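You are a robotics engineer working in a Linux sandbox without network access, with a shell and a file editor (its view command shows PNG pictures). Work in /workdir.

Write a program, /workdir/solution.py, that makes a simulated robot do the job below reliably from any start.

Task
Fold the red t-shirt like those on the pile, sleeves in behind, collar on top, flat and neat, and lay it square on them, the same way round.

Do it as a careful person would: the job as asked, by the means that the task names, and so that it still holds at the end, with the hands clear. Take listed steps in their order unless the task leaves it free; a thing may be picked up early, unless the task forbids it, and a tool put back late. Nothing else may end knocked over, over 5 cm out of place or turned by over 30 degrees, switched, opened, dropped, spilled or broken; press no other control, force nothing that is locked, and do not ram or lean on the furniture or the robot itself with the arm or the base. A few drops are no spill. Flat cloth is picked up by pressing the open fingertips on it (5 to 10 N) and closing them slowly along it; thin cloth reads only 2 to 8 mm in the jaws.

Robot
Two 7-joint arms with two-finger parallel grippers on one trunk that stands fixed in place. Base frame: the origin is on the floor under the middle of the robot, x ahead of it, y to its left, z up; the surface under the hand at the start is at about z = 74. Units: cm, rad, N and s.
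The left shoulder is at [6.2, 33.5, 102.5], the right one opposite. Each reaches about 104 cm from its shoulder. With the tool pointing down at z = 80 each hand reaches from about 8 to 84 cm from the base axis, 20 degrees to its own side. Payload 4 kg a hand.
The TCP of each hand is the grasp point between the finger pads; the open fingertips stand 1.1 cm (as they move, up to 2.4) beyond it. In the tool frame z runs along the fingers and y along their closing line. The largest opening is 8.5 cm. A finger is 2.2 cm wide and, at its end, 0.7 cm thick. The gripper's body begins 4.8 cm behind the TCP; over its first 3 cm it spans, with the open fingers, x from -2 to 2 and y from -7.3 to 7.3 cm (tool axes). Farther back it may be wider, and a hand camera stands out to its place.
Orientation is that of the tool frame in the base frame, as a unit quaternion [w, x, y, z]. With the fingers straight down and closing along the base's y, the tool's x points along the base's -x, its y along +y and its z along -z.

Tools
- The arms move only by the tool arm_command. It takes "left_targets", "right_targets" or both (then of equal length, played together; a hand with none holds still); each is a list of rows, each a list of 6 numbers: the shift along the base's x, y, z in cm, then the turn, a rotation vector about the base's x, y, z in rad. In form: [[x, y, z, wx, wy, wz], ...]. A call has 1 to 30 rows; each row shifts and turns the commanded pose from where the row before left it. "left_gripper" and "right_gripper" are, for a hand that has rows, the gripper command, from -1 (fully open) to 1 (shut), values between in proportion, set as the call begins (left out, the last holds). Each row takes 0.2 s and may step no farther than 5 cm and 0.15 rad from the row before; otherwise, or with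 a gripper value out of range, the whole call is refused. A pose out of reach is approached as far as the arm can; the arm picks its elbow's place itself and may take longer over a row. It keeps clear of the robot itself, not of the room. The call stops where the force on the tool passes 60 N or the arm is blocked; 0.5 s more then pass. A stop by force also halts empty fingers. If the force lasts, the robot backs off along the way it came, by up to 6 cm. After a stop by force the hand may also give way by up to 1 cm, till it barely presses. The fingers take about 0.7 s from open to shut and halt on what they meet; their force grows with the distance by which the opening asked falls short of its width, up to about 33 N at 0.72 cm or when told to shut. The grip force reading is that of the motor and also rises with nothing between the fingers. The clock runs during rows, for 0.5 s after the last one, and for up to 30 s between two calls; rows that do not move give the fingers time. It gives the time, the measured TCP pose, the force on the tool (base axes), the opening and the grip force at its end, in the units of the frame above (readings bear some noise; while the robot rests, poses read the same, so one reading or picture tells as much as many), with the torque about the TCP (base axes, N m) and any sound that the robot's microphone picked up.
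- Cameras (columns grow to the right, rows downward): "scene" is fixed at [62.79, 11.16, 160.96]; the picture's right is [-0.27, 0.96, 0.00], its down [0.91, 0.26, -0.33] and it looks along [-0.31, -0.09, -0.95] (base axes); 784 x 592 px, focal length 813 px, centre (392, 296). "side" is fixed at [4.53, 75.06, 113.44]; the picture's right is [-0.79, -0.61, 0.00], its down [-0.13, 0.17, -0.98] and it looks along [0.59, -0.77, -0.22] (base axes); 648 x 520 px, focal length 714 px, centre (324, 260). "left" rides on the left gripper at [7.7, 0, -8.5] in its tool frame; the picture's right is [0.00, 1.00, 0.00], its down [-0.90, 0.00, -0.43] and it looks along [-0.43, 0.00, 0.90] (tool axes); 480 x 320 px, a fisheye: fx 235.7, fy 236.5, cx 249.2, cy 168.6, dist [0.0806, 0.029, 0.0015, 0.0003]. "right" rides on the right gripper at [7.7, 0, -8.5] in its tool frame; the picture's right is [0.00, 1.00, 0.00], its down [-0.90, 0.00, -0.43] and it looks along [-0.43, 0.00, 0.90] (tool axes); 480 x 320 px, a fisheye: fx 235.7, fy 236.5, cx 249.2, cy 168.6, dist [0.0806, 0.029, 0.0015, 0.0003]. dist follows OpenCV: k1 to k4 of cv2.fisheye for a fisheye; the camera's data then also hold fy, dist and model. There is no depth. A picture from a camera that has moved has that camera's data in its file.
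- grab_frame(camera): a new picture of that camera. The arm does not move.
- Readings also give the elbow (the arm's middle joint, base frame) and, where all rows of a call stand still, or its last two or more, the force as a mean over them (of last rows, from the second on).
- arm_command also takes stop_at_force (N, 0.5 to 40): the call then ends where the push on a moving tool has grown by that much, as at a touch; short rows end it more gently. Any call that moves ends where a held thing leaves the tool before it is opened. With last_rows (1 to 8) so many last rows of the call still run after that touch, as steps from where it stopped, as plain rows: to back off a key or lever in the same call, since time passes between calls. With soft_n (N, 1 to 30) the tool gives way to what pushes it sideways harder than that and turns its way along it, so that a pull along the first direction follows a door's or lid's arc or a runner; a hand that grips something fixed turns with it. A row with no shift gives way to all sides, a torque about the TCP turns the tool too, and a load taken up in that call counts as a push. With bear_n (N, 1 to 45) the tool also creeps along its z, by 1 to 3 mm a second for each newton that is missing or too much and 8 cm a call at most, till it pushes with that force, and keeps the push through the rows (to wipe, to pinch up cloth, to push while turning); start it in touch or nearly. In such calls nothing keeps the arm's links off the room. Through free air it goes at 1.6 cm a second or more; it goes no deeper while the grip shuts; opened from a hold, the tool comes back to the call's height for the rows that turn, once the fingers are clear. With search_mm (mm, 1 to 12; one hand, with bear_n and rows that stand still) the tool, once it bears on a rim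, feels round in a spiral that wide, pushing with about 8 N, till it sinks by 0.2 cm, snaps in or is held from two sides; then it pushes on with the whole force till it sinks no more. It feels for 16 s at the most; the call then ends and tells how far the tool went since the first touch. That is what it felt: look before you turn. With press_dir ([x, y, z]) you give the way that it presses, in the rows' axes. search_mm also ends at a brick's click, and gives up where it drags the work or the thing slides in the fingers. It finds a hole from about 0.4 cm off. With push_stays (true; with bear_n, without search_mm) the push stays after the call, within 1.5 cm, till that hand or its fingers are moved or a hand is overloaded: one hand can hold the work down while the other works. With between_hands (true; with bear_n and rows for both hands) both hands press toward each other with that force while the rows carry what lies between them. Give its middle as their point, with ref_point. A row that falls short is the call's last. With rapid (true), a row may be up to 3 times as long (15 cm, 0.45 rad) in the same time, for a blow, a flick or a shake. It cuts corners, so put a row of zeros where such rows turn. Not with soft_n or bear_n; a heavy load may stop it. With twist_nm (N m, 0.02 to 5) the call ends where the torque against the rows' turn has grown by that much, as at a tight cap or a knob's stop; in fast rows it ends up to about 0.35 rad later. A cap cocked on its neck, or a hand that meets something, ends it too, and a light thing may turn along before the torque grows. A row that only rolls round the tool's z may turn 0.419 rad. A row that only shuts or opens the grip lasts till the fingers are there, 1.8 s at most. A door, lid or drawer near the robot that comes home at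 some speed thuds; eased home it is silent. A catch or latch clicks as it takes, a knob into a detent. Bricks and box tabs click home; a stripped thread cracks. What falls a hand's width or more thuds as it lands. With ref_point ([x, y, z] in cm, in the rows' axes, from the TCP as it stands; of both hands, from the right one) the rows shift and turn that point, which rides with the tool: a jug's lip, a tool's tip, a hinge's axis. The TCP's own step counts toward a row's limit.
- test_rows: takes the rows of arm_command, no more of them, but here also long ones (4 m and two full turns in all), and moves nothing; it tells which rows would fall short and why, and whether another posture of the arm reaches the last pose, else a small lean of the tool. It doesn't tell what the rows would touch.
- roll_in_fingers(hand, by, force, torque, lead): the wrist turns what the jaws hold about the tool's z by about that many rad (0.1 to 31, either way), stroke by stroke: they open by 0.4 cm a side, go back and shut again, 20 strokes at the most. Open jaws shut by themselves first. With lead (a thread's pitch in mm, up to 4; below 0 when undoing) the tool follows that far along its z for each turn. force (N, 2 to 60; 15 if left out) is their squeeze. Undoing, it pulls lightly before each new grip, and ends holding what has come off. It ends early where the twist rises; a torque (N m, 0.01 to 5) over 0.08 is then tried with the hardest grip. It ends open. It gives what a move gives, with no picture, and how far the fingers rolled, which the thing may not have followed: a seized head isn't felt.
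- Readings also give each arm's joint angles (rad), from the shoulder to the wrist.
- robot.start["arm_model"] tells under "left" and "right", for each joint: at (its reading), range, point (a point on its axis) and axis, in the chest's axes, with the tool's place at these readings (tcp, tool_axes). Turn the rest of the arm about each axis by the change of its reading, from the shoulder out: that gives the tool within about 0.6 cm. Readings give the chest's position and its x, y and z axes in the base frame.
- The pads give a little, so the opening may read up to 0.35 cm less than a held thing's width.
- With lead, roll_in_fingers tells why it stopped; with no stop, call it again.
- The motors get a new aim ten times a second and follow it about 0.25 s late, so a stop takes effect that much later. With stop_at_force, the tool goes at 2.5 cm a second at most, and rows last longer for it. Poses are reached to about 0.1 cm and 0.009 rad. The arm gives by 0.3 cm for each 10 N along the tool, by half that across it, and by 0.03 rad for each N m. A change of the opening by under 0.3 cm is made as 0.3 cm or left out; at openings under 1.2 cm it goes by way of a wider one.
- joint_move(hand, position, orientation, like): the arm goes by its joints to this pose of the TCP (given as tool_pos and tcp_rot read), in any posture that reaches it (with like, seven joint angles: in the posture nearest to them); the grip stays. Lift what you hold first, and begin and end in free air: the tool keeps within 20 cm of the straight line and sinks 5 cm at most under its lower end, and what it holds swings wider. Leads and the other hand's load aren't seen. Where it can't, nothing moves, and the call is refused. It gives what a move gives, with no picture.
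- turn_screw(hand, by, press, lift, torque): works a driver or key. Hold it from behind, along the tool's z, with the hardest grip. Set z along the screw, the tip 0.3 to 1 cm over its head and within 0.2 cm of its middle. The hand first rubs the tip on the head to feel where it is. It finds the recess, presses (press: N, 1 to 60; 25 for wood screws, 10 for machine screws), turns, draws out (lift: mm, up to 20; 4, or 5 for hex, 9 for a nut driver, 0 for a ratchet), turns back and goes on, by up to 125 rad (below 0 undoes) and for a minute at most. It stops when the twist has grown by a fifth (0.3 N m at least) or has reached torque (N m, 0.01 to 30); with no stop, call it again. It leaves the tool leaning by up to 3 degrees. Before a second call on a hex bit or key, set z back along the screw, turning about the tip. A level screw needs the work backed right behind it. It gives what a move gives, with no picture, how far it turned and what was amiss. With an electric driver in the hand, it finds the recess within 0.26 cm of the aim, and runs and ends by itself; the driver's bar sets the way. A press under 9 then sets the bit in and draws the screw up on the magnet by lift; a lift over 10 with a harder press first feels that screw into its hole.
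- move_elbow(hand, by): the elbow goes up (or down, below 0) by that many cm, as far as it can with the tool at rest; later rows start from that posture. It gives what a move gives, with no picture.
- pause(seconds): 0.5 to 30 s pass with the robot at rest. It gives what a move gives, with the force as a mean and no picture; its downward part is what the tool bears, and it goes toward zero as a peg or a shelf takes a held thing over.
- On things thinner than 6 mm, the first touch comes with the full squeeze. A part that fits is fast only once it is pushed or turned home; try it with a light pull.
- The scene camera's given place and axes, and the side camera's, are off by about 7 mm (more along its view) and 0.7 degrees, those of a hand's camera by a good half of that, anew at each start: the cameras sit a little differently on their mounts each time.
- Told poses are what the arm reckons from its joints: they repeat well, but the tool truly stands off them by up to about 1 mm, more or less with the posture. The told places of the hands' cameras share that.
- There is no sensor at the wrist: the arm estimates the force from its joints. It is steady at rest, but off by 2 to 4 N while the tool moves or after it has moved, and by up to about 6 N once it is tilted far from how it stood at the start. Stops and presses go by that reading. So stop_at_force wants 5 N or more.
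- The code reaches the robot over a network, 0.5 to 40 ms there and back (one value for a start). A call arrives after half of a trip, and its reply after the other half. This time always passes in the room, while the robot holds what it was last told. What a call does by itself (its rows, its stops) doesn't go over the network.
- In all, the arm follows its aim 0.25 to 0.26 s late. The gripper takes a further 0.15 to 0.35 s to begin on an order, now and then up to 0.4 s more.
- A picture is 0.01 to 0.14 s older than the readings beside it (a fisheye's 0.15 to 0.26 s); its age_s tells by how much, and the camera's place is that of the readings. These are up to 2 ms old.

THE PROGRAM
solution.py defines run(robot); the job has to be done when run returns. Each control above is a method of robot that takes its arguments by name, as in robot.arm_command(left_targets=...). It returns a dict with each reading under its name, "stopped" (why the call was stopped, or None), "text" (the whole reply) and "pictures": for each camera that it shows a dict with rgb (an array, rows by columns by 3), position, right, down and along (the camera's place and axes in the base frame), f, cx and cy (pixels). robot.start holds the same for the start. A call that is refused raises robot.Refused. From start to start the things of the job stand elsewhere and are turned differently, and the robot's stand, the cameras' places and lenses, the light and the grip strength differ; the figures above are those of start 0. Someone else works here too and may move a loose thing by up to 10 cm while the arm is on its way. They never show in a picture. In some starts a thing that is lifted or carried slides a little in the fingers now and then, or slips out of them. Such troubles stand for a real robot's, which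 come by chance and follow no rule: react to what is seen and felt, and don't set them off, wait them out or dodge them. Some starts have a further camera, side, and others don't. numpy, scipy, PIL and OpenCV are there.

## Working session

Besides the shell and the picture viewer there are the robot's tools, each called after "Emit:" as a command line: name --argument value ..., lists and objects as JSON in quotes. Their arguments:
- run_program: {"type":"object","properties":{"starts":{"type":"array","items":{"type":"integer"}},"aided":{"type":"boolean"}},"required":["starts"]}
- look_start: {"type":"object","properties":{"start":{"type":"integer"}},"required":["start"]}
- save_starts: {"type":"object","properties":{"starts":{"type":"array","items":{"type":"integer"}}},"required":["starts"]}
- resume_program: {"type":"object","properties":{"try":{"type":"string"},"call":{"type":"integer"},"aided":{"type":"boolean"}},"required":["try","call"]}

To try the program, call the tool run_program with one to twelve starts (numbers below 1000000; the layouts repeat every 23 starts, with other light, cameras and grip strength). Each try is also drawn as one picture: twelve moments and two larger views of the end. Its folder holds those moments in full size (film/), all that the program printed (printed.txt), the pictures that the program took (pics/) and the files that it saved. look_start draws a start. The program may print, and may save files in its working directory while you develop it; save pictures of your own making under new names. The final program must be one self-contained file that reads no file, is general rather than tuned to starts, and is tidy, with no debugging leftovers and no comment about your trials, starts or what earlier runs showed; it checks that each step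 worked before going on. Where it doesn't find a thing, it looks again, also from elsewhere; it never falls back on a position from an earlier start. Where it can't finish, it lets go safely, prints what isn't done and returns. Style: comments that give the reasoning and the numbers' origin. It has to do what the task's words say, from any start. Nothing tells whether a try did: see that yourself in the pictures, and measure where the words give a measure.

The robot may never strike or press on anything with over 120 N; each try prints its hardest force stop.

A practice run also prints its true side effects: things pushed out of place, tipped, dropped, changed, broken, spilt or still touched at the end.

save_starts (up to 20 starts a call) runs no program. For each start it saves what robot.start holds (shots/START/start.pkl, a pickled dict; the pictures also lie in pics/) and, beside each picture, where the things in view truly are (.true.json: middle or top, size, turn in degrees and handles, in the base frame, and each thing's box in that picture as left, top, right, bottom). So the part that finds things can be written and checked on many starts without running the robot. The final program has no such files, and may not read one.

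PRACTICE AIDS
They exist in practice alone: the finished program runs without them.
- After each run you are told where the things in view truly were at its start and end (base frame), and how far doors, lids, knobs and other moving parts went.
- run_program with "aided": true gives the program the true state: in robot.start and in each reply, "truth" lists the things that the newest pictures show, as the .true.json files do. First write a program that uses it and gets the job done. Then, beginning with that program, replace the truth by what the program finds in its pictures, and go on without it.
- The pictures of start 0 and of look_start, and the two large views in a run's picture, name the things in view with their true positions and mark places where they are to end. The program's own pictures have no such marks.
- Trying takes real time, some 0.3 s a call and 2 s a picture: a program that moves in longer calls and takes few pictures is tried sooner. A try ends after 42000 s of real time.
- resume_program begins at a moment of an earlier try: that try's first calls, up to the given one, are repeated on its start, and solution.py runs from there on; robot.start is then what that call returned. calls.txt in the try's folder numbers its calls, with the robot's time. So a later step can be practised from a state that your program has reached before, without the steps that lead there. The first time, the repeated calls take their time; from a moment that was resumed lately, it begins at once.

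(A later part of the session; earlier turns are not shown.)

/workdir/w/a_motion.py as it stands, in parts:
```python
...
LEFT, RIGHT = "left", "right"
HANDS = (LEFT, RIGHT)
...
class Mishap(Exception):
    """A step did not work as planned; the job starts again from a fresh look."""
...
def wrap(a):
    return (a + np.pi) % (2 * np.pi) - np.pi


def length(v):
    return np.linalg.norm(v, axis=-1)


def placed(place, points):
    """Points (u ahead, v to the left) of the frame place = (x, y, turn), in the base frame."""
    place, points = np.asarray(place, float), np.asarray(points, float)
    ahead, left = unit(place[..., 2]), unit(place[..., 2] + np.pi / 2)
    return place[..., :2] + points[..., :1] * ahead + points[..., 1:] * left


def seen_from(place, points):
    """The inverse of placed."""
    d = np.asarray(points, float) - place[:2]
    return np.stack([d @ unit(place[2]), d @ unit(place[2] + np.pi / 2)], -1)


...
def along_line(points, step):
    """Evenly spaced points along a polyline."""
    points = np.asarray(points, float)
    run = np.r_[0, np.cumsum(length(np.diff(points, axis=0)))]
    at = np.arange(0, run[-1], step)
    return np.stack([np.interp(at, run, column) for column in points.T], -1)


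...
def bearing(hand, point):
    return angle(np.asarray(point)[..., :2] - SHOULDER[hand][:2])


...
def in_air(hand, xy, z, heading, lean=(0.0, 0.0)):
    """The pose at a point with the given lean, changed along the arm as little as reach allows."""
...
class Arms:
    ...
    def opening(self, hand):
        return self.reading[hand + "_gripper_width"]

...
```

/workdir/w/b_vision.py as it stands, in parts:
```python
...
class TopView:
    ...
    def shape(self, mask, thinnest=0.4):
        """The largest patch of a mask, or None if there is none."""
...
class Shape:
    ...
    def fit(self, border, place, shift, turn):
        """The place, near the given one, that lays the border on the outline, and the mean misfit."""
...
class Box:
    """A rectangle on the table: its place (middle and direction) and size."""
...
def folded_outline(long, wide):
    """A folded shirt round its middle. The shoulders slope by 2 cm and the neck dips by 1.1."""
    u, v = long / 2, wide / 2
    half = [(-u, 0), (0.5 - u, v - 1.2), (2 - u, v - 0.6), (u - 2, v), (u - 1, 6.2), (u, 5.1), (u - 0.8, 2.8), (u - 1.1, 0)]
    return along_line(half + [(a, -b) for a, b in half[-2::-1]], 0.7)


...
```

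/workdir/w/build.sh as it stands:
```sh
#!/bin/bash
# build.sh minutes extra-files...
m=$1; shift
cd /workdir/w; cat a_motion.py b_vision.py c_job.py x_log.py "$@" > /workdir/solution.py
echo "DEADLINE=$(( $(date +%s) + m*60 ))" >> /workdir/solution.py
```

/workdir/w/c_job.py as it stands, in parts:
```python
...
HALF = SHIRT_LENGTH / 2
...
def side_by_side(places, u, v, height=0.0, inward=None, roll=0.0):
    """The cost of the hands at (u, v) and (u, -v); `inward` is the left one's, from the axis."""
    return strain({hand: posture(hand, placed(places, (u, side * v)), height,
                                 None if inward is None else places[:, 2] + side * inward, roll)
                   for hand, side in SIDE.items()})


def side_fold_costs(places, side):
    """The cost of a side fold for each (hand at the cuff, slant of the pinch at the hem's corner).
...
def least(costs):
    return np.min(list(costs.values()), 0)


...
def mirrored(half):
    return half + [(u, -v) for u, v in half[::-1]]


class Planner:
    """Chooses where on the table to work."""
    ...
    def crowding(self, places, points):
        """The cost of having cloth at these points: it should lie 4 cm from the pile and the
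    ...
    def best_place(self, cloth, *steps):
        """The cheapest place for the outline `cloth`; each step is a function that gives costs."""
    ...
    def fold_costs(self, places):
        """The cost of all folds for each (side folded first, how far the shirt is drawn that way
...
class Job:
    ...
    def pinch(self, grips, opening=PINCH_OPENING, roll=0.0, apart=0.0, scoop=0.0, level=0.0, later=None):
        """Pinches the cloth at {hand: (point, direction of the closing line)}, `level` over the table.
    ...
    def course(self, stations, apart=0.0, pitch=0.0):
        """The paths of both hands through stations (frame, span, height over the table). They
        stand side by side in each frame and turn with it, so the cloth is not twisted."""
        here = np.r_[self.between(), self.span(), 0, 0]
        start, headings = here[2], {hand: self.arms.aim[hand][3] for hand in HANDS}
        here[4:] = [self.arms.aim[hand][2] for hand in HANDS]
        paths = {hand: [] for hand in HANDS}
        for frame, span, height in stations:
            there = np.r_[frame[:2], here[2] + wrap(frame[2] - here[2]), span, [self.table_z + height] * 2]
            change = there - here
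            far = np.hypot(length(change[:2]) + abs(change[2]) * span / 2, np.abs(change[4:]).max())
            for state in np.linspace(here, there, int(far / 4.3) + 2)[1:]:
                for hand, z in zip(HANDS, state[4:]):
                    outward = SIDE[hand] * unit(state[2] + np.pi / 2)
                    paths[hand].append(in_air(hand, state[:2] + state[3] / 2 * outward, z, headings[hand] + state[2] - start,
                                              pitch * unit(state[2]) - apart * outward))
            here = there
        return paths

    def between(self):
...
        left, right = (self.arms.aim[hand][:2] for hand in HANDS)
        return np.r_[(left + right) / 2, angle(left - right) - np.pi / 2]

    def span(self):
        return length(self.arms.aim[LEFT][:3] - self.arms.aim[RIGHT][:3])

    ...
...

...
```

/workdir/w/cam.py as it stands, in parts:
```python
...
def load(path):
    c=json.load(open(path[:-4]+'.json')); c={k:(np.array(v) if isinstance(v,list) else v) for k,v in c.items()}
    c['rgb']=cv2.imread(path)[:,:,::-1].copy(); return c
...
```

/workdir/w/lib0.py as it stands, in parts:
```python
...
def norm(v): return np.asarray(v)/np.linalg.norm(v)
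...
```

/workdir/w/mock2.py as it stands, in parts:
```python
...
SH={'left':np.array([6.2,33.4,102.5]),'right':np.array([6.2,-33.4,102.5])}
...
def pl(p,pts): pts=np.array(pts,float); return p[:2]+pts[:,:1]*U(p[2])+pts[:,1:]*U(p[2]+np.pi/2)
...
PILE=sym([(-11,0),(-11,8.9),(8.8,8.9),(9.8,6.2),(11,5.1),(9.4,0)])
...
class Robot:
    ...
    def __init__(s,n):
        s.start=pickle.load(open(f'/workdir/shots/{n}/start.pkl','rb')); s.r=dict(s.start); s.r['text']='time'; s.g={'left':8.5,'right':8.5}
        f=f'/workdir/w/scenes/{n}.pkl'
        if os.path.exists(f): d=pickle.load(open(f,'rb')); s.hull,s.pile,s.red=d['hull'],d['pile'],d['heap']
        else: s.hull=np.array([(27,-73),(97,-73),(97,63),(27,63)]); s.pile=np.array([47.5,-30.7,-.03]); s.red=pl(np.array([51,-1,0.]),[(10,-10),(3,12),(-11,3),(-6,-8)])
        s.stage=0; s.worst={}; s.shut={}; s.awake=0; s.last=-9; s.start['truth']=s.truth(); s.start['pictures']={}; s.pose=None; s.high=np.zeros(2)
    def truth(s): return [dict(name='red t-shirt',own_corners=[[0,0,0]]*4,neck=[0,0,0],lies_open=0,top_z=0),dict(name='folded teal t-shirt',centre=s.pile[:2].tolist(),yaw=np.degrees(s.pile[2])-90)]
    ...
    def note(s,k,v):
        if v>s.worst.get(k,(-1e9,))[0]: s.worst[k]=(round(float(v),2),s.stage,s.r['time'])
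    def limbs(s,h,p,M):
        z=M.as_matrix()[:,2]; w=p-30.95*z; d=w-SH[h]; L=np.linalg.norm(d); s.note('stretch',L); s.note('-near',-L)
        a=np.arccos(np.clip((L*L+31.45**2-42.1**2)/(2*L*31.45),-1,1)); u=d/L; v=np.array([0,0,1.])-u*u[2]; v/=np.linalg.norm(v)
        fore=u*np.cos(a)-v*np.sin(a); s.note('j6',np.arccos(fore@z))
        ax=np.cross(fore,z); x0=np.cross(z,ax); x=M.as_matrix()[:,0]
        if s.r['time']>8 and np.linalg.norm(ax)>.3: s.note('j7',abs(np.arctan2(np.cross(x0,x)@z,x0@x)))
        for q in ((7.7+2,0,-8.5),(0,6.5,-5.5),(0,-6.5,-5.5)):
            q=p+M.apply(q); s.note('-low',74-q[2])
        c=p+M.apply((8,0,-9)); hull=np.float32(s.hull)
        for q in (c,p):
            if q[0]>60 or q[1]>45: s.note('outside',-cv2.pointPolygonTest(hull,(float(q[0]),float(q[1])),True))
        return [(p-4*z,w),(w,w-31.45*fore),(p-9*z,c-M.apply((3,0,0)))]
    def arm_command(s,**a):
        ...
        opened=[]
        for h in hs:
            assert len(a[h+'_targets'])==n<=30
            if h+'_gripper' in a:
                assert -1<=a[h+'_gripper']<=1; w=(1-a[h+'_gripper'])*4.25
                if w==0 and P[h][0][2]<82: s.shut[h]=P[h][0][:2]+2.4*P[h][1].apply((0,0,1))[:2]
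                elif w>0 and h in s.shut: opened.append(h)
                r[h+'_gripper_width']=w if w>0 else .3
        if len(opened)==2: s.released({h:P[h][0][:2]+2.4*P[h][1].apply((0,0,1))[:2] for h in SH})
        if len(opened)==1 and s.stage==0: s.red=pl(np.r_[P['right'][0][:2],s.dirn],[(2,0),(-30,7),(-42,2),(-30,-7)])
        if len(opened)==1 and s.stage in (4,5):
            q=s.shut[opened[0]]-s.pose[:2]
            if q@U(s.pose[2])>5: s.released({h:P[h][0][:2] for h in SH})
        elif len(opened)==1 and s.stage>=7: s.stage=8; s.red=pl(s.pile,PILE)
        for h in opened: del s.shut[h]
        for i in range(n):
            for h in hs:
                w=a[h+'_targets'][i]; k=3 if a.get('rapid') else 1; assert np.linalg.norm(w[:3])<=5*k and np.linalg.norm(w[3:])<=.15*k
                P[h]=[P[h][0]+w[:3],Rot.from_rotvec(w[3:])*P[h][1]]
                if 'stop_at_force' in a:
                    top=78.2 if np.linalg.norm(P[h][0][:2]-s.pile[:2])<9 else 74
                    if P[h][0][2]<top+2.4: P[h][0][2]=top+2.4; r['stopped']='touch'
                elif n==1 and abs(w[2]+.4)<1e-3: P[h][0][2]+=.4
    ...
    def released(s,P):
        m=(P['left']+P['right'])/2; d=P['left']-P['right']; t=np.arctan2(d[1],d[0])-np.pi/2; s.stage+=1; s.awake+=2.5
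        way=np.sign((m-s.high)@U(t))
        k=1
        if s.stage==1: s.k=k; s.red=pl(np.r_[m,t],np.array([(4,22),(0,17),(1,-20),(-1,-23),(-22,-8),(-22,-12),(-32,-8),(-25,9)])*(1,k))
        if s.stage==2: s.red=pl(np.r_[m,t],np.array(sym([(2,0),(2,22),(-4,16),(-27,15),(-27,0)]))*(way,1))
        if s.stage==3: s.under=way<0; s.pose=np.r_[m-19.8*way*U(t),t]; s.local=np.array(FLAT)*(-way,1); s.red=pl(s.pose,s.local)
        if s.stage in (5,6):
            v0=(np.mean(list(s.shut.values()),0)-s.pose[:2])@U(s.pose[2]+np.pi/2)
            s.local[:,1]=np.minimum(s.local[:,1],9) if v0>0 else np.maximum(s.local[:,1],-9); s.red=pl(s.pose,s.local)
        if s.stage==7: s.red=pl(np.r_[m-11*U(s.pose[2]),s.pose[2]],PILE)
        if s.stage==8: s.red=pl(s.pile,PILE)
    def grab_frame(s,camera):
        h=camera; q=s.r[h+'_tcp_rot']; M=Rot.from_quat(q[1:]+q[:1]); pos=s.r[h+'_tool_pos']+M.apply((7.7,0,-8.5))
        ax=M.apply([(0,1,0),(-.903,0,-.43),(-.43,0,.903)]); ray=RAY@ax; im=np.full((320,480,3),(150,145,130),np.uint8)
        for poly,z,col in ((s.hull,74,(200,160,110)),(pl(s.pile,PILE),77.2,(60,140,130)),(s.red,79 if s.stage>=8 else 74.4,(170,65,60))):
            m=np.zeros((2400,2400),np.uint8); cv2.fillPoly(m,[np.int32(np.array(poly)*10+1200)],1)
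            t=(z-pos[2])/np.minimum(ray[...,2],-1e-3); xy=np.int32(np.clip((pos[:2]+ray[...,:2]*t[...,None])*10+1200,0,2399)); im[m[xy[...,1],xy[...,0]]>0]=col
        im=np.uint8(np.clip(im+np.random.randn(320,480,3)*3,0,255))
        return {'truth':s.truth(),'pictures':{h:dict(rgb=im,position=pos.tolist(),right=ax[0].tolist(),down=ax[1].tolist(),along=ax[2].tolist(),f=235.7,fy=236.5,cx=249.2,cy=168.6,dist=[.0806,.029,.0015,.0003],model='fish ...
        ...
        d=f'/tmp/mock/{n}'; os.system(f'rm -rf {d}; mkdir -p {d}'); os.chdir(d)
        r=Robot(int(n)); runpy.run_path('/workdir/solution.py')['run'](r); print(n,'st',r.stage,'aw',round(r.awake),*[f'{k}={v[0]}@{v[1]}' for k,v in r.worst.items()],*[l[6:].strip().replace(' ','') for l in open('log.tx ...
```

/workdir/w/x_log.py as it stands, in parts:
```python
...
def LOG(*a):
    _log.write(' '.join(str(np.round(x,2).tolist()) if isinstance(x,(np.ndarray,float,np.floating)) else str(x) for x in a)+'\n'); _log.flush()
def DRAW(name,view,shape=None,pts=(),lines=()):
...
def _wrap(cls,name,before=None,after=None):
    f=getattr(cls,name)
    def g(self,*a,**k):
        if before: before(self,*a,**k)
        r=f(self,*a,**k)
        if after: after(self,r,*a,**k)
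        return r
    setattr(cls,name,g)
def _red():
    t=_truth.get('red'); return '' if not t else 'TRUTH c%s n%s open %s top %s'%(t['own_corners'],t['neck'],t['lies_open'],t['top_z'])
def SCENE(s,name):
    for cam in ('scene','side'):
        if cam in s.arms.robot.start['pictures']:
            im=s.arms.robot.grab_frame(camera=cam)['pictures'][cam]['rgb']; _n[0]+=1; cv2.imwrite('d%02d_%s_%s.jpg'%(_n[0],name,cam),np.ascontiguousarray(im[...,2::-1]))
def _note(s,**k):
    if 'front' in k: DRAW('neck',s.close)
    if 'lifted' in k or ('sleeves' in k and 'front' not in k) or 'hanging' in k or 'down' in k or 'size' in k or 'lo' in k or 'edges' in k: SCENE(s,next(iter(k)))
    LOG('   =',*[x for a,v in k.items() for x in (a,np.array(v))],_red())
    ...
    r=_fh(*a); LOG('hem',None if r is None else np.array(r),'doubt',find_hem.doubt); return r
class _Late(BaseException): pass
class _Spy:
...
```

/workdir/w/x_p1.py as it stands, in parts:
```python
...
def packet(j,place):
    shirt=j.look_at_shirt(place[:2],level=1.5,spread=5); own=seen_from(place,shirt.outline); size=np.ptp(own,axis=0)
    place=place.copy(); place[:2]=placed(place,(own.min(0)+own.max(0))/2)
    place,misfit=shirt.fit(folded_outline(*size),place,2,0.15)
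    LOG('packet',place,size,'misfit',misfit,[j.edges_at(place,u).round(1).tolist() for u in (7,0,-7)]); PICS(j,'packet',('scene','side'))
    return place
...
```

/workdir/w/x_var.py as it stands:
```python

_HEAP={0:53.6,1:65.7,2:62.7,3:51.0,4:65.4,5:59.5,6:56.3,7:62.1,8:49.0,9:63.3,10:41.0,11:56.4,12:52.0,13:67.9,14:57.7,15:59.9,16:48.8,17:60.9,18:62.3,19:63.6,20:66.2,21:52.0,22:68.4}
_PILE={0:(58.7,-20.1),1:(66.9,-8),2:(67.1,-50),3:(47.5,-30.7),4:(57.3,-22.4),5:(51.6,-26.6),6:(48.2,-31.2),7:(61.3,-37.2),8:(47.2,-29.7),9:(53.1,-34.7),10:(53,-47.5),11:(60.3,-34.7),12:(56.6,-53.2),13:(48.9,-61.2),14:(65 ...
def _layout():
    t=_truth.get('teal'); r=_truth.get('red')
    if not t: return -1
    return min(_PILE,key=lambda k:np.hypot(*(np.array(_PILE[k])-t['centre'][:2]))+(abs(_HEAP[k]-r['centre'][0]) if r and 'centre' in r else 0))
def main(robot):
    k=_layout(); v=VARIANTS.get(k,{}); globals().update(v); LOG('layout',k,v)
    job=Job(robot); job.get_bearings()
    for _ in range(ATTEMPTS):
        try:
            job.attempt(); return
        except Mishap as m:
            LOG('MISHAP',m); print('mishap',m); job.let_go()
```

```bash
        """The frame midway between the hands, with the left hand to its left."""
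        left, right = (self.arms.aim[hand][:2] for hand in HANDS)
        return np.r_[(left + right) / 2, angle(left - right) - np.pi / 2]

    def span(self):
        return length(self.arms.aim[LEFT][:3] - self.arms.aim[RIGHT][:3])

    def toward(self, frame, share):
        """A frame part of the way from between the hands to another one."""
        here = self.between()
        return here + share * np.r_[frame[:2] - here[:2], wrap(frame[2] - here[2])]

    def let_go(self, hands=HANDS):
        aims = self.arms.aim
        self.arms.move({h: [in_air(h, aims[h][:2], aims[h][2] + up, aims[h][3], aims[h][4:]) for up in (0, 3, 12)]
                        for h in hands}, opening=PINCH_OPENING + 0.5)

    def wipe_off(self, ways, far=None):
        """Opens the fingers and slides them on along {hand: direction} before they lift, so that
        the rear finger strokes down the edge that the pinch has turned up."""
        aims, far = self.arms.aim, far or WIPE
        self.arms.move({h: [aims[h]] for h in ways}, opening=3.0)
        self.arms.move({h: [in_air(h, aims[h][:2] + on * far * unit(way), aims[h][2] + up, aims[h][3], aims[h][4:])
                            for on, up in ((0.45, 0), (1, 0.4), (1.1, 4), (0.8, 11))] for h, way in ways.items()})

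    def put_down(self):
        """Whatever went wrong: lays what hangs from the hands on the free table, and lets go."""
        aims = self.arms.aim
        laden = [hand for hand in HANDS if self.arms.holds(hand) and aims[hand][2] > self.table_z + 8]
        empty = [hand for hand in HANDS if hand not in laden]
        if empty:
            with suppress(Mishap):
                self.let_go(empty)
                self.arms.move({hand: [self.parked(hand)] for hand in empty})
        if laden:
            shift = self.place[:2] - np.mean([aims[hand][:2] for hand in laden], 0)
            with suppress(Mishap):
                self.arms.move({h: [in_air(h, aims[h][:2] + shift, z, aims[h][3]) for z in (aims[h][2], self.table_z + 6)]
                                for h in laden})
            with suppress(Mishap):
                self.let_go(laden)

    def clear_pile(self):
        """Takes the shirt off the pile if a failed step has left it there, and looks at the pile anew."""
        shirt = self.look_at_shirt(self.shirt.middle, self.pile_top - self.table_z)
        xy = shirt.view.xy.reshape(-1, 2)
        overlap = np.minimum(shirt.depth(xy), -self.pile.distance(xy))
        if overlap.max() > 1.5:
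            point = xy[np.argmax(overlap)]
            hand = nearer_hand(point)
            self.pinch({hand: (point, bearing(hand, point) + np.pi / 2)}, level=self.pile_top - self.table_z + 0.4)
            self.lead({hand: [in_air(hand, point, self.table_z + z, self.arms.aim[hand][3]) for z in (15, 42)]})
            self.put_down()
            self.look_at_shirt(self.place[:2])
        self.look_at_pile(self.pile.place[:2])

    # ------------------------------------------------------------ opening the heap

    def outermost_tip(self):
        """The corner that sticks out most; of about equal ones the nearest to the pile, so that the
        shirt is drawn away from it."""
        corners = self.shirt.outline[self.shirt.corners(0.4)]
        require(len(corners), "the shirt shows no corner")
        out = length(corners - self.shirt.middle) - 100 * (self.pile.distance(corners) < 3)
        corners = corners[out > out.max() - 1.5]
        return corners[np.argmin(self.pile.distance(corners))]

    def draw_out(self, tip):
        """Lifts the shirt by a tip and draws it out along the table. The left hand then holds that
        tip and the right one the far end: both are corners of the shirt."""
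        place, (point, closing) = self.place, self.tip_grip(tip, 2.2)
        # The left hand pinches surely as far as 92 cm from its shoulder.
        hand = LEFT if length(point - SHOULDER[LEFT][:2]) < 92 else RIGHT
        self.arms.move({OTHER[hand]: [self.parked(OTHER[hand])]})
        self.pinch({hand: (point, closing)})
        # Hanging by a corner the shirt is up to 47 cm long.
        stops = [(point, 22), (placed(place, (-6, -22)), 47), (placed(place, (-6, 14)), 10)]
        headings = np.linspace(self.arms.aim[hand][3], place[2], 3)
        path = [in_air(hand, xy, self.table_z + z, heading) for (xy, z), heading in zip(stops, headings)]
        self.lead({hand: [raised(self.arms.aim[hand], 3)] + path})
        held, end = placed(place, [(-6, 21), (-8, -17)])
        if hand == LEFT:
            out = bearing(RIGHT, end)
            shots = self.pictures({LEFT: in_air(LEFT, held, self.table_z + 10, place[2]),
                                   RIGHT: self.eye(RIGHT, end - 7 * unit(out), 24, end, out)}, [RIGHT])
            shirt, grips = TopView(shots, end, 26, self.table_z + 0.4).red(), {}
            require(shirt is not None, "the shirt's far end is not in sight")
            self.shirt = shirt
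        else:
            self.lead({RIGHT: [in_air(RIGHT, held, self.table_z + 1.5, place[2])]})
            self.let_go([RIGHT])
            outline = self.look_at_shirt((held + end) / 2).outline
            grips = {LEFT: self.tip_grip(outline[np.argmax(length(outline - end))])}
        outline = self.shirt.outline
        self.pinch({**grips, RIGHT: self.tip_grip(outline[np.argmax(length(outline - held))])})

    def lay_by_corners(self, way):
        """Lifts the shirt by the two corners in hand and lays it down away from the robot (way 1)
        or toward it (-1). Returns where the corners were let go."""
        span = min(self.span() + 0.5, 41)
        top, low, end = (ahead_of(self.place, way * u) for u in (-19, 11, 16))
        self.lead(self.course([(self.toward(top, 0.3), span - 2, 18), (top, span, 36), (low, span, 6), (end, span, 1.5)]))
        held = {hand: self.arms.aim[hand][:2] for hand in HANDS}
        self.let_go()
        self.look_at_shirt(self.place[:2])
        return held

    def lay_again(self, tips, way):
        """Takes the shirt by {hand: corner} and lays it down anew."""
        self.place = self.planner.best_place(
            [(-16 * way, -16), (18 * way, -24), (18 * way, 24), (-16 * way, 19)],
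            lambda p: side_by_side(p, 16 * way, 20) + side_by_side(p, -12 * way, 14) + side_by_side(p, -19 * way, 20, 36))
        self.pinch({hand: self.tip_grip(point) for hand, point in tips.items()})
        return self.lay_by_corners(way)

    def open_out(self):
        """Spreads the shirt by two of its corners till its hem lies free, and returns the hem."""
        self.place = self.planner.best_place(
            [(-19, -20), (18, -23), (19, 23), (-16, 20)],
            lambda p: side_by_side(p, 16, 20) + side_by_side(p, -7, 17) + side_by_side(p, -19, 20, 36),
            lambda p: strain({LEFT: posture(LEFT, placed(p, (15, 21))), RIGHT: posture(RIGHT, placed(p, (-14, -10)))}))
        self.draw_out(self.outermost_tip())
        held = self.lay_by_corners(1)
        hem = find_hem(self.shirt, self.place[2])
        for _ in range(2):
            if hem is not None:
                break
            # The hands had opposite corners. The left one keeps its own, and the right one takes
            # the corner that hung lowest: held by two neighbours the shirt hangs spread.
            corners = self.shirt.outline[self.shirt.corners()]
            fresh = corners[np.min([length(corners - point) for point in held.values()], 0) > 10]
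            require(len(fresh), "the shirt shows no free corner")
            low = np.abs(seen_from(self.place, fresh)[:, 0] - seen_from(self.place, held[LEFT])[0])
            tips = {LEFT: corners[np.argmin(length(corners - held[LEFT]))],
                    RIGHT: fresh[np.argmax(low + 0.5 * length(fresh - held[LEFT]))]}
            require(strain_at(tips) < 60, "the shirt's corners are out of reach")
            held = self.lay_again(tips, -1)
            hem = find_hem(self.shirt, self.place[2] + np.pi)
        require(hem is not None, "the hem did not come free")
        return hem

    # ------------------------------------------------------------ laying flat

    def lay_by_hem(self, hem):
        """Hangs the shirt by its hem and lays it away from the robot. Its collar is dragged the
        last 8 cm, which pulls it smooth."""
        self.place = self.planner.best_place(
            mirrored([(HALF + 2, 16), (0, 17), (-10, 24), (-HALF - 4, 16)]),
            lambda p: side_by_side(p, 20, 13.5, 1) + side_by_side(p, -28, 13.5, 44) + side_by_side(p, -15, 16.5, 0, 0),
            lambda p: least(self.planner.fold_costs(p)))
        corners = shared_out(hem)
        along = angle(corners[LEFT] - corners[RIGHT])
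        self.pinch({hand: (self.shirt.inside_of(corner, 2.4)[0], along) for hand, corner in corners.items()},
                   later=dict.fromkeys(HANDS, 0.6 * wrap(self.place[2] + np.pi / 2 - along)))
        span = self.span() + np.clip((27 - self.span()) / 2, 0, 1)
        top, low, end = (ahead_of(self.place, u) for u in (-28, 16.5, 20))
        self.lead(self.course([(self.toward(top, 0.02), span - 0.5, 3), (self.toward(top, 0.5), span - 0.5, 30),
                               (top, span, 44), (low, span, 3.5), (end, span, 1.2)]))
        self.let_go()

    def locate(self):
        """Finds the shirt's place from its hem, its neck and its sides. Returns the mean misfit."""
        shirt, parts = self.look_at_shirt(self.place[:2], 0.7 if self.folded else 0.4), []
        for side in (1, -1):
            wide = self.pile.wide / 2 + 0.2 if side in self.folded else SHIRT_WIDTH / 2
            own = [[(HALF, 0), (HALF, wide - 1)], [(1.2 - HALF, 6.4), (-HALF, 5.3), (1.1 - HALF, 0)]]
            if side not in self.folded:
                own += [[(HALF, wide), (-2, wide)], [(3.7 - HALF, 12), (1.2 - HALF, 6.4)]]
            elif len(self.folded) == 2:
                own += [[(HALF, wide), (3 - HALF, wide)]]
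            parts += [along_line(np.array(part) * (1, side), 1.0) for part in own]
        self.place, misfit = shirt.fit(np.vstack(parts), np.r_[shirt.middle, self.place[2]], 6, 0.25)
        return misfit

    def edge_at(self, u, side):
        """How far the shirt reaches to one side of its axis, at u."""
        middle = placed(self.place, (u, 0))
        return length(self.shirt.edge(middle, unit(self.place[2] + side * np.pi / 2)) - middle)

    def side_tips(self, side):
        """The hem's corner and the sleeve's tip on one side."""
        own = seen_from(self.place, self.shirt.outline)
        return self.shirt.outline[[np.argmax(own @ (1, side)), np.argmax(np.where(own[:, 0] < 0, own @ (-0.4, side), -99))]]

    def neckline(self):
        """How clearly a close look shows the front's deep neckline: 6 or more on the front, 4.5 at most on the back."""
        neck = placed(self.place, (3 - HALF, 0))
        view = TopView(self.from_above(neck, 12, (0,)), neck, 13, self.table_z + 0.4, 0.1)
        return find_neck(view, ahead_of(self.place, -HALF) + (0, 0, np.pi))[1]

    def turn_over(self):
        """Takes the shirt by one side and lays it on its other face. Returns the hem."""
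        tips = min((shared_out(self.side_tips(side)) for side in (1, -1)), key=strain_at)
        hands = np.r_[tips[LEFT], angle(tips[LEFT] - tips[RIGHT]) - np.pi / 2]
        self.lay_again(tips, int(np.sign(seen_from(hands, self.place[:2])[0])))
        hem = find_hem(self.shirt)
        require(hem is not None, "the hem did not come free")
        return hem

    def lay_flat(self, hem):
        """Lays the shirt flat on its face."""
        self.folded = []
        for _ in range(4):
            self.lay_by_hem(hem)
            misfit = self.locate()
            # A pleat along the body takes up at least 3 cm of its width.
            if misfit > 0.9 or min(self.edge_at(u, 1) + self.edge_at(u, -1) for u in (18, 12, 6, 0)) < SHIRT_WIDTH - 3.5:
                hem = [self.side_tips(side)[0] for side in (1, -1)]
            elif self.neckline() > 5.2:
                hem = self.turn_over()
            else:
                return
        raise Mishap("the shirt does not lie flat")

    def check_shirt(self):
        """Finds the shirt's place. It must lie straight, and what is folded in must have stayed so."""
        require(self.locate() < 0.9, "the shirt lies askew")
        for side in self.folded:
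            edges = np.array([self.edge_at(u, side) for u in (19, 10, 0, -10, -16)]) - self.pile.wide / 2
            require(-2 < edges.min() and edges.max() < 3.2, "a side fold is not straight")

    def shoulder_grips(self, vs):
        """Pinches of the shirt's upper edge, {hand: how far from the axis}."""
        return {hand: self.edge_grip(placed(self.place, (-10, SIDE[hand] * v)), self.place[2] + np.pi, 0.6) for hand, v in vs.items()}

    def spread_sleeves(self):
        """The sleeves' tips end up tucked under. Lifted by their roots they come free, and lie down spread."""
        self.pinch(self.shoulder_grips({h: min(SPREAD_V, self.edge_at(-10, side) - 2) for h, side in SIDE.items()}), roll=0.1)
        held, span, high = self.between(), self.span(), SPREAD_LIFT
        arc = ((0.8, 3), (0.4 * high, 0.65 * high), (0.6 * high, high), (0.2 * high, 0.65 * high), (-1, 3.5), (-1, 1.2))
        self.lead(self.course([(ahead_of(held, u), span, z) for u, z in arc], -SPREAD_LEAN))
        self.wipe_off(dict.fromkeys(HANDS, self.place[2] + np.pi))

    # ------------------------------------------------------------ folding

    def fold_over(self, ends, arcs, fullness):
        """Swings each hand over an arc of the given height to its end pose. The lower `fullness`
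        is, the more steeply the arc rises and falls."""
        paths = {hand: [] for hand in ends}
        for hand, end in ends.items():
            start = self.arms.aim[hand]
            for turn in np.linspace(0, np.pi, 7)[1:]:
                pose = start + (end - start) * (1 - np.cos(turn)) / 2
                paths[hand].append(in_air(hand, pose[:2], pose[2] + arcs[hand] * abs(np.sin(turn)) ** fullness, pose[3], pose[4:]))
        self.lead(paths)

    def fold_side(self):
        """Takes a cuff and a hem corner over onto the shirt's back, leaving it as wide as the pile."""
        place, line = self.place, self.pile.wide / 2 + LINE
        side, draw = (-self.folded[0], 0) if self.folded else cheapest(self.planner.fold_costs(place[None]))
        at_cuff, slant = cheapest(side_fold_costs(place[None], side))
        at_hem, outward = OTHER[at_cuff], place[2] + side * np.pi / 2
        near_corner = self.side_tips(side)[0] - 2.2 * (unit(place[2]) + unit(outward))
        grips = {at_cuff: self.edge_grip(placed(place, (CUFF_AT, side * 13)), outward - side * CUFF_SLANT),
                 at_hem: self.edge_grip(near_corner, outward - side * slant, 0.5 + np.sin(2 * slant))}
        # A slanting edge comes to lie in its mirror image, and the hand has to turn with it.
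        turns = {at_cuff: 2 * side * CUFF_SLANT, at_hem: 2 * side * slant}
        self.pinch(grips, roll=0.08, level=-0.05, later=turns)
        aims = self.arms.aim
        if draw:
            self.lead({h: [in_air(h, aims[h][:2] + share * draw * unit(outward), aims[h][2] + 1.5, aims[h][3], aims[h][4:])
                           for share in (0, 0.5, 1)] for h in HANDS})
            self.place = np.r_[place[:2] + draw * unit(outward), place[2]]
        ends, arcs = {}, {}
        # The second sleeve comes to lie on the first one. The fold's bend uses up a little cloth.
        for hand, slack, height in ((at_cuff, CUFF_SLACK, 2.0 if self.folded else 1.3), (at_hem, HEM_SLACK, 1.4)):
            xy, inward = grips[hand]
            # What the inner finger stood on goes to its mirror image.
            u, v = seen_from(place, xy + PINCH_OPENING / 2 * unit(inward))
            ends[hand] = in_air(hand, placed(self.place, (u, side * (2 * line + slack) - v)), self.table_z + height,
                                aims[hand][3] + turns[hand])
            arcs[hand] = 0.6 + CUFF_ARC * (abs(v) - line)
        self.fold_over(ends, arcs, 0.8)
        self.wipe_off({hand: inward + turns[hand] for hand, (_, inward) in grips.items()}, SIDE_WIPE)
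        self.folded.append(side)

    def fold_in_half(self):
        """Lays the shoulders on the hem, leaving the shirt as long as the pile."""
        grips = self.shoulder_grips({hand: self.edge_at(-16, side) - 1.6 for hand, side in SIDE.items()})
        # The hands are only 15 cm apart, so they lean away from each other.
        self.pinch(grips, roll=0.1, apart=0.2)
        place, crease, ends = self.place, self.pile.long + CREASE - HALF, {}
        for hand, (xy, _) in grips.items():
            pose, u = self.arms.aim[hand], seen_from(place, xy)[0]
            travel = (2 * (crease - u) - PINCH_OPENING / 2) * unit(place[2])
            ends[hand] = in_air(hand, pose[:2] + travel, self.table_z + 2.4, pose[3], -0.2 * SIDE[hand] * unit(place[2] + np.pi / 2))
        self.fold_over(ends, dict.fromkeys(HANDS, HALF_ARC), 0.5)
        self.wipe_off(dict.fromkeys(HANDS, place[2]))
        self.place = ahead_of(place, crease + self.pile.long / 2)

    def check_packet(self):
        """Finds the folded shirt's box, which must be like the pile's. It is widest 1.5 cm up."""
        self.look_at_pile(self.pile.place[:2])
        shirt = self.look_at_shirt(self.place[:2], 1.5, spread=0)
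        own = seen_from(self.place, shirt.outline)
        guess = np.r_[placed(self.place, (own.min(0) + own.max(0)) / 2), self.place[2]]
        self.place, misfit = shirt.fit(folded_outline(*np.ptp(own, axis=0)), guess, 2, 0.15)
        own = seen_from(self.place, shirt.outline)
        self.packet = Box(self.place, *np.ptp(own, axis=0))
        require(misfit < 0.65, "the folded shirt is not square")
        require(-1.3 < self.packet.long - self.pile.long < 3.4 and -1.3 < self.packet.wide - self.pile.wide < 3.4,
                "the folded shirt is not of the pile's size")

    def lay_on_pile(self):
        """Takes both halves by their side edges, just behind the hem, and lays them on the pile fold first."""
        place, long, top = self.place, self.packet.long, self.pile_top - self.table_z
        # The lower half is what the upper one and the fold's bend (1.6 cm) leave of the shirt.
        u = min(SHIRT_LENGTH - 1.6 - 1.5 * long - 2.3, long / 2 - 4.5)
        grips = {hand: self.edge_grip(placed(place, (u, 0)), place[2] + side * np.pi / 2, SIDE_OPENING / 2 - 0.7)
                 for hand, side in SIDE.items()}
        self.pinch(grips, SIDE_OPENING, roll=SIDE_ROLL, scoop=SCOOP, level=-0.35,
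                   later=dict.fromkeys(HANDS, 0.7 * wrap(self.pile.place[2] - place[2])))
        held, span, hang = self.between(), self.span() + 0.8, u + long / 2
        goal = np.r_[placed(self.pile.place, seen_from(place, held[:2])), self.pile.place[2] + held[2] - place[2]]
        up = [(ahead_of(held, -back), span, z) for back, z in ((0.3, 3), (0.25 * hang, 0.7 * hang), (0.5 * hang, top + hang + 2))]
        self.lead(self.course(up, SIDE_ROLL, PITCH))
        self.lead(self.course([(ahead_of(goal, -0.75 * hang), span, top + hang + 2)], SIDE_ROLL, PITCH))
        # The fold touches down first and is dragged into place. The last stretch is straight
        # down, with the collar's end tipped up, or that end would be rolled under.
        down = ((0.72 * hang, hang - 1), (0.35 * hang, 0.6 * hang), (3, 7), (0.2, 4.5), (0.1, 1.4))
        paths = self.course([(ahead_of(goal, -back), span, top + z) for back, z in down], SIDE_ROLL, PITCH)
        ways = {hand: goal[2] + side * np.pi / 2 for hand, side in SIDE.items()}
        # One hand may not reach a far pile all the way. It lets go early, and its corner falls flat.
        far = OTHER[nearer_hand(goal[:2])]
        reached = [stretch(far, pose[:3], pose[4:]) < 71.5 for pose in paths[far]]
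        if not all(reached):
            count = max(reached.index(False), 1)
            self.lead({hand: path[:count] for hand, path in paths.items()})
            self.wipe_off({far: bearing(far, goal) + np.pi}, 6)
            del ways[far]
            paths = {OTHER[far]: paths[OTHER[far]][count - 1:]}
        self.lead(paths)
        self.wipe_off(ways)

    def check_result(self):
        """The shirt must cover the pile, with each of its edges near the pile's."""
        pile = self.pile
        view = TopView(self.from_above(pile.place[:2], 34, (-4, 4), (1.4, -1.4)), pile.place[:2], 30, self.pile_top + 1.5)
        shirt = view.red()
        require(shirt is not None and shirt.whole(), "the shirt is not on the pile")
        self.shirt = shirt
        own = seen_from(pile.place, shirt.outline)
        # The pile's rounded edges make its box read 0.5 cm small all round.
        beyond = np.array([-own.min(0), own.max(0)]) - (pile.long / 2 + 0.5, pile.wide / 2 + 0.5)
        require(np.abs(beyond).max() < 2.5, "the shirt does not lie square on the pile")
        require(view.shape(view.merged(self.like_pile) > 0.5, thinnest=1.5) is None, "the pile is not covered")

    def persist(self, check, step):
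        """Looks, and does a step; again if the fingers did not find the cloth."""
        for _ in range(3):
            check()
            try:
                return step()
            except Missed:
                self.put_down()
        raise Mishap("the fingers keep missing the cloth")

    def attempt(self):
        if self.pile is None:
            self.get_bearings()
        else:
            self.clear_pile()
        hem = find_hem(self.look_at_shirt(self.shirt.middle))
        if hem is None or strain_at(shared_out(hem)) > 20:
            hem = self.open_out()
        self.lay_flat(hem)
        for step in (self.spread_sleeves, self.fold_side, self.fold_side, self.fold_in_half):
            self.persist(self.check_shirt, step)
        self.persist(self.check_packet, self.lay_on_pile)
        self.check_result()


ATTEMPTS = 6


def run(robot):
    job = Job(robot)
    for _ in range(ATTEMPTS):
        try:
            job.attempt()
            print("Done: the red shirt lies folded on the pile.")
            break
        except Mishap as mishap:
            print("Not done yet:", mishap)
        finally:
            job.put_down()
    else:
        print("Giving up: the red shirt does not lie folded neatly on the pile.")
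EOF
python - <<'EOF'
s=open('/workdir/w/a_motion.py').read()
s=s.replace('''import cv2
import numpy''','''from contextlib import suppress

import cv2
import numpy''')
s=s.replace('''def lattice(us, vs):''','''def ahead_of(place, by):
    return place + np.r_[by * unit(place[2]), 0]


def lattice(us, vs):''')
open('/workdir/w/a_motion.py','w').write(s)
EOF
```

```text
(no output)
```

```bash
cd /workdir/w; python - <<'EOF'
s=open('c_job.py').read()
s=s.replace('''        here = np.r_[self.between(), self.span(), 0, 0]
        start, headings = here[2], {hand: self.arms.aim[hand][3] for hand in HANDS}
        here[4:] = [self.arms.aim[hand][2] for hand in HANDS]
        paths = {hand: [] for hand in HANDS}
''','''        aims, paths = self.arms.aim, {hand: [] for hand in HANDS}
        start = here = np.r_[self.between(), length(aims[LEFT][:2] - aims[RIGHT][:2]), aims[LEFT][2], aims[RIGHT][2]]
''').replace("headings[hand] + state[2] - start,","aims[hand][3] + state[2] - start[2],")
open('c_job.py','w').write(s)

s=open('x_log.py').read()
a=s.index('def _note('); b=s.index('class _Late')
s=s[:a]+'''_stage=['']; SOFT=()
def _begin(m):
    def f(s,*a,**k):
        _stage[0]=m; LOG('##',m,'t',s.arms.reading['time'],'real',round(time.time()-_t0)); getattr(s.arms.robot,'on_begin',lambda *a:0)(m,s)
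    return f
for _m in ('survey','clear_pile','draw_out','lay_by_corners','lay_by_hem','turn_over','spread_sleeves','fold_side','fold_in_half','lay_on_pile','check_result','put_down'):
    _wrap(Job,_m,before=_begin(_m),after=(lambda m:lambda s,r,*a,**k:getattr(s.arms.robot,'on_end',lambda *a:0)(m,s))(_m))
_wrap(Job,'survey',after=lambda s,r:(DRAW('survey',s.shirt.view,[s.shirt],[r]),LOG('table',s.table.place,s.table.long,s.table.wide)))
_wrap(Job,'feel_height',after=lambda s,r,*a:LOG('height',r,a[0]))
_wrap(Job,'calibrate',after=lambda s,r,*a:LOG('mount',*[s.arms.mount[h]*[1,1,1,57,57,57] for h in HANDS]))
def _pile(s,r,*a):
    p=s.pile; t=_truth.get('teal'); DRAW('pile',p.shape.view,p.shape,lines=[placed(p.place,folded_outline(p.long,p.wide))])
    LOG('pile',p.place,p.long,p.wide,'misfit',p.misfit,'sure',p.sure,*(('err',seen_from(np.r_[t['centre'][:2],np.radians(t['yaw']+90)],p.place[:2]),np.degrees(wrap(p.place[2]-np.radians(t['yaw']+90)))) if t else ()))
_wrap(Job,'look_at_pile',after=_pile)
_wrap(Job,'look_at_shirt',after=lambda s,r,*a,**k:(DRAW('shirt_'+_stage[0],r.view,r),LOG('shirt area',r.area,_red())))
_wrap(Planner,'best_place',after=lambda s,r,c,*steps:LOG('place',r,'cost',s.crowding(r[None],along_line(c+c[:1],7))[0],*[f(r[None])[0] for f in steps]))
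_wrap(Job,'pinch',before=lambda s,g,*a,**k:(DRAW('pinch_'+_stage[0],s.shirt.view,s.shirt,[p for p,_ in g.values()]),LOG('pinch',*[x for h,(p,a) in g.items() for x in (h,p,a)])),
      after=lambda s,r,g,*a,**k:LOG('   got',*[(s.arms.opening(h),s.arms.reading[h+'_gripper_force'],np.round(length(s.arms.aim[h][4:]),2).item()) for h in g]))
def _locate(s,r):
    own=seen_from(s.place,s.shirt.outline)
    LOG('   = place',s.place,'misfit',r,'ends',np.array([own[:,0].min(),own[:,0].max()]),'wide',np.array([own[:,1].max(),own[:,1].min()]),'edges',*[np.array([s.edge_at(u,k) for u in (19,10,0,-10,-16)]).round(1) for k in (1,-1)],_red())
    if _stage[0]!='lay_by_hem': SCENE(s,_stage[0])
_wrap(Job,'locate',after=_locate)
_wrap(Job,'neckline',after=lambda s,r:LOG('   = front',r))
def _packet(s,r):
    LOG('   = packet',s.place,'size',s.packet.long,s.packet.wide,'misfit',s.shirt.fit(folded_outline(s.packet.long,s.packet.wide),s.place,.3,.02)[1],'edges',*[np.array([s.edge_at(u,k) for u in (7,3,0,-7)]).round(1) for k in (1,-1)],_red()); SCENE(s,'packet')
_wrap(Job,'check_packet',after=_packet)
_wrap(Job,'lead',after=lambda s,r,*a:_stage[0] in ('spread_sleeves','lay_on_pile','fold_side') and (LOG('   led',_red()),SCENE(s,'led_'+_stage[0])))
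def _result(s,r):
    own=seen_from(s.pile.place,s.shirt.outline); LOG('   = result lo',own.min(0),'hi',own.max(0),'pile',np.array([s.pile.long,s.pile.wide])/2,'area',s.shirt.area,_red())
    LOG(json.dumps(_truth)); DRAW('result',s.shirt.view,s.shirt,lines=[placed(s.pile.place,folded_outline(s.pile.long,s.pile.wide))]); SCENE(s,'result')
_wrap(Job,'check_result',after=_result)
_fh=find_hem
def find_hem(*a):
    r=_fh(*a); LOG('hem',None if r is None else np.array(r)); return r
_ch=cheapest
def cheapest(c):
    r=_ch(c); LOG('choice',r,c[r][0]); return r
_rq=require
def require(ok,why):
    if not ok and why in SOFT: LOG('SOFT',why)
    else: _rq(ok,why)
_init=Mishap.__init__
Mishap.__init__=lambda s,*a:(LOG('MISHAP',*a),_init(s,*a))[1]
'''+s[b:]
open('x_log.py','w').write(s)

s=open('x_var.py').read()
a=s.index('def _layout'); 
s=s[:a]+'''def _layout(job):
    return min(_PILE,key=lambda k:np.hypot(*(np.array(_PILE[k])-job.pile.place[:2]))+abs(_HEAP[k]-job.shirt.middle[0])/4)
def _vary(job,r):
    k=_layout(job); v=VARIANTS.get(k,{}); globals().update(v); LOG('layout',k,v)
    if v.get('NO_SPREAD'): Job.spread_sleeves=lambda s:None
_wrap(Job,'get_bearings',after=_vary)
SOFT=("the shirt lies askew","a side fold is not straight","the folded shirt is not square","the folded shirt is not of the pile's size","the shirt does not lie square on the pile","the pile is not covered")
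ATTEMPTS=1
VARIANTS={}
'''
open('x_var.py','w').write(s)

s=open('mock2.py').read()
a=s.index("        if len(opened)==2: s.released"); b=s.index("        for h in opened: del")
s=s[:a]+'''        if len(opened)==2: s.released({h:P[h][0][:2]+2.4*P[h][1].apply((0,0,1))[:2] for h in SH})
        if len(opened)==1 and s.stage==0: s.red=pl(np.r_[P['right'][0][:2],s.dirn],[(2,0),(-30,7),(-42,2),(-30,-7)])
'''+s[b:]
a=s.index("        if s.stage in (5,6):"); b=s.index("    def grab_frame")
s=s[:a]+'''    def on_begin(s,m,job): s.name=m
    def on_end(s,m,job):
        if m=='fold_side':
            s.pose=job.place.copy(); s.local[:,1]=np.minimum(s.local[:,1],9.4) if job.folded[-1]>0 else np.maximum(s.local[:,1],-9.4); s.red=pl(s.pose,s.local)
        if m=='fold_in_half': s.red=pl(job.place,np.array(PILE)*(1.02,1.07))
        if m=='lay_on_pile': s.stage=8; s.red=pl(s.pile,PILE)
'''+s[b:]
s=s.replace("(round(float(v),2),s.stage,s.r['time'])","(round(float(v),2),s.name[:9],s.r['time'])").replace("s.stage=0;","s.stage=0; s.name='';")
s=s.replace("s.note('-near',-L)","s.note('-near',-L); s.r['time']>4 and s.note('-sing',-np.linalg.norm(d-(0,0,42.1)))")
s=s.replace("l[6:].strip().replace(' ','') for l in open('log.txt') if l.startswith('place')]","l[6:].strip().replace(', ',',') for l in open('log.txt') if l.startswith(('place','choice'))]")
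open('mock2.py','w').write(s)
EOF
./build.sh 100 x_var.py; cd /workdir; (time python w/mock2.py 0 1) 2>&1 | tail -30
```

```text
Done: the red shirt lies folded on the pile.
0 st 8 aw 76 stretch=70.74@fold_side -near=-34.61@lay_by_co j6=1.9@lay_by_he -low=-4.73@fold_side -gap=-13.51@fold_in_h -sing=-35.41@survey outside=-13.51@put_down j7=2.09@fold_side [54.0,16.0,0.0] cost 0.0 0.0 0.0 [56.0,16.0,0.0] cost 0.0 0.0 [58.0,22.0,-0.8] cost 0.24 0.0 4.1 (-1,8) 4.14 ('left',0) 0.0 ('left',1.15) 2.37
Not done yet: the cloth is out of reach
Giving up: the red shirt does not lie folded neatly on the pile.
1 st 5 aw 52 stretch=70.98@lay_by_co -near=-34.97@fold_side j6=1.9@draw_out -low=-7.2@lay_by_he -gap=-15.0@lay_by_co -sing=-35.62@survey outside=-0.72@lay_by_he j7=2.12@lay_by_he [62.0,34.0,-0.2] cost 0.02 0.04 0.0 [58.0,26.0,0.0] cost 0.0 0.04 [66.0,34.0,-0.9] cost 0.46 1.96 8.87 (-1,8) 9.0 ('left',0.4) 0.64 ('left',1.5) 6.25

real	0m33.493s
user	0m31.125s
sys	0m0.611s
```

```bash
cd /workdir/w; python - <<'EOF'
s=open('c_job.py').read()
s=s.replace('''        self.pinch(grips, roll=0.08, level=-0.05, later=turns)
''','''        self.pinch(grips, roll=0.08, level=-0.05, later={hand: turn / 2 for hand, turn in turns.items()})
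''').replace('''            ends[hand] = in_air(hand, placed(self.place, (u, side * (2 * line + slack) - v)), self.table_z + height,
                                aims[hand][3] + turns[hand])
''','''            target = placed(self.place, (u, side * (2 * line + slack) - v))
            # The wrist turns 3 rad either way at most.
            heading = np.clip(aims[hand][3] + turns[hand], *(bearing(hand, target) + (-2.75, 2.75)))
            ends[hand] = in_air(hand, target, self.table_z + height, heading)
''')
s=s.replace("*(bearing(hand, target) + (-2.75, 2.75))","bearing(hand, target) - 2.75, bearing(hand, target) + 2.75")
open('c_job.py','w').write(s)
EOF
cat > p3.py <<'EOF'
import pickle,time,sys
for f in ('a_motion','b_vision','c_job'): exec(open(f'/workdir/w/{f}.py').read())
exec(sys.argv[1])
for k in map(int,sys.argv[2:]):
    try: d=pickle.load(open(f'/workdir/w/scenes/{k}.pkl','rb'))
    except: d=dict(hull=np.array([(27,-73),(97,-73),(97,63),(27,63)]),pile=np.array([47.5,-30.7,-.03]))
    (cx,cy),(w,h),a=cv2.minAreaRect(np.float32(d['hull'])); table=Box(np.array([cx,cy,np.radians(a)]),w,h); pile=Box(d['pile'],21.7,18)
    P=Planner(table,pile); t0=time.time()
    c=mirrored([(HALF + 2, 16), (0, 17), (-10, 24), (-HALF - 4, 16)])
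    f=lambda p: side_by_side(p, 20, 13.5, 1) + side_by_side(p, -28, 13.5, 44) + side_by_side(p, -15, 16.5, 0, 0)
    p=P.best_place(c,f,lambda p: least(P.fold_costs(p)))[None]
    fc=P.fold_costs(p); side,draw=cheapest(fc); q=np.c_[placed(p,(0,side*draw)),p[:,2]]
    s1,s2=side_fold_costs(p,side),side_fold_costs(q,-side)
    print(k,p[0].round(1),'room %.1f lay %.1f fold %.1f'%(P.crowding(p,along_line(c+c[:1],7))[0],f(p)[0],least(fc)[0]),side,draw,cheapest(s1),least(s1).round(1),cheapest(s2),least(s2).round(1),'%.0fs'%(time.time()-t0),flush=True)
EOF
(python p3.py "" 0 1 2 3 4 5 6 7 8 9 10 11 > /tmp/a.txt &  python p3.py "" 12 13 14 15 16 17 18 19 20 21 22 > /tmp/b.txt; wait); cat /tmp/a.txt /tmp/b.txt
```

```text
0 [58.  22.  -0.8] room 0.2 lay 0.0 fold 4.1 -1 8 ('left', 0) [0.] ('left', 1.15) [2.4] 5s
1 [68.  36.  -0.9] room 0.0 lay 2.7 fold 9.6 -1 12 ('left', 0.8) [1.2] ('left', 1.5) [5.5] 3s
2 [62.  2. -1.] room 0.0 lay 0.0 fold 2.6 -1 12 ('left', 0) [0.] ('left', 0) [0.] 10s
3 [58.  10.   0.6] room 0.5 lay 0.0 fold 1.0 1 4 ('right', 0) [0.] ('right', 0) [0.1] 9s
4 [68.  20.  -0.8] room 0.3 lay 0.0 fold 7.1 -1 12 ('left', 0) [0.] ('left', 1.5) [3.3] 5s
5 [58.  10.  -0.8] room 0.1 lay 0.0 fold 3.1 -1 4 ('left', 0) [0.] ('left', 1.5) [2.3] 7s
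6 [58.  12.   0.6] room 0.3 lay 0.0 fold 1.4 1 4 ('right', 0) [0.] ('right', 0) [0.1] 8s
7 [62.   4.   0.6] room 0.9 lay 0.0 fold 2.3 1 12 ('right', 0) [0.] ('right', 0) [0.] 6s
8 [58.  12.   0.6] room 0.1 lay 0.0 fold 1.4 1 4 ('right', 0) [0.] ('right', 0) [0.1] 9s
9 [68.  12.  -0.8] room 0.1 lay 0.0 fold 5.1 -1 12 ('left', 0) [0.] ('left', 1.5) [2.6] 9s
10 [52.   6.   0.7] room 0.1 lay 0.0 fold 0.0 1 0 ('right', 0) [0.] ('right', 0) [0.] 15s
11 [58.  10.   0.6] room 0.2 lay 0.0 fold 1.0 1 4 ('right', 0) [0.] ('right', 0) [0.1] 7s
12 [58.   0.  -0.9] room 0.1 lay 0.0 fold 1.3 -1 8 ('left', 0) [0.] ('left', 0) [0.] 9s
13 [ 72.  -30.    0.9] room 0.5 lay 1.5 fold 10.8 1 12 ('right', 0.8) [1.2] ('right', 1.5) [6.2] 2s
14 [64.  28.  -0.8] room 0.0 lay 0.2 fold 6.2 -1 8 ('left', 0) [0.] ('left', 1.5) [4.8] 4s
15 [58.  16.   0.6] room 0.3 lay 0.1 fold 2.6 1 0 ('right', 0) [0.] ('right', 0) [0.8] 10s
16 [52.  -4.  -0.9] room 0.0 lay 0.0 fold 0.1 1 0 ('left', 0) [0.] ('left', 0) [0.] 13s
17 [64.  10.  -0.8] room 0.1 lay 0.0 fold 4.2 -1 8 ('left', 0) [0.] ('left', 1.5) [2.6] 6s
18 [64.   6.   0.7] room 0.0 lay 0.2 fold 3.0 1 12 ('right', 0) [0.] ('right', 0) [0.] 6s
19 [66.  42.  -0.9] room 1.9 lay 5.8 fold 14.0 -1 12 ('left', 1.15) [1.8] ('left', 1.5) [7.1] 2s
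20 [68.  12.  -0.8] room 0.1 lay 0.0 fold 5.1 -1 12 ('left', 0) [0.] ('left', 1.5) [2.6] 7s
21 [52.   6.   0.7] room 0.1 lay 0.0 fold 0.0 1 0 ('right', 0) [0.] ('right', 0) [0.] 12s
22 [72.  16.  -0.9] room 0.3 lay 0.4 fold 9.1 -1 12 ('left', 0) [0.] ('left', 1.5) [3.3] 4s
```

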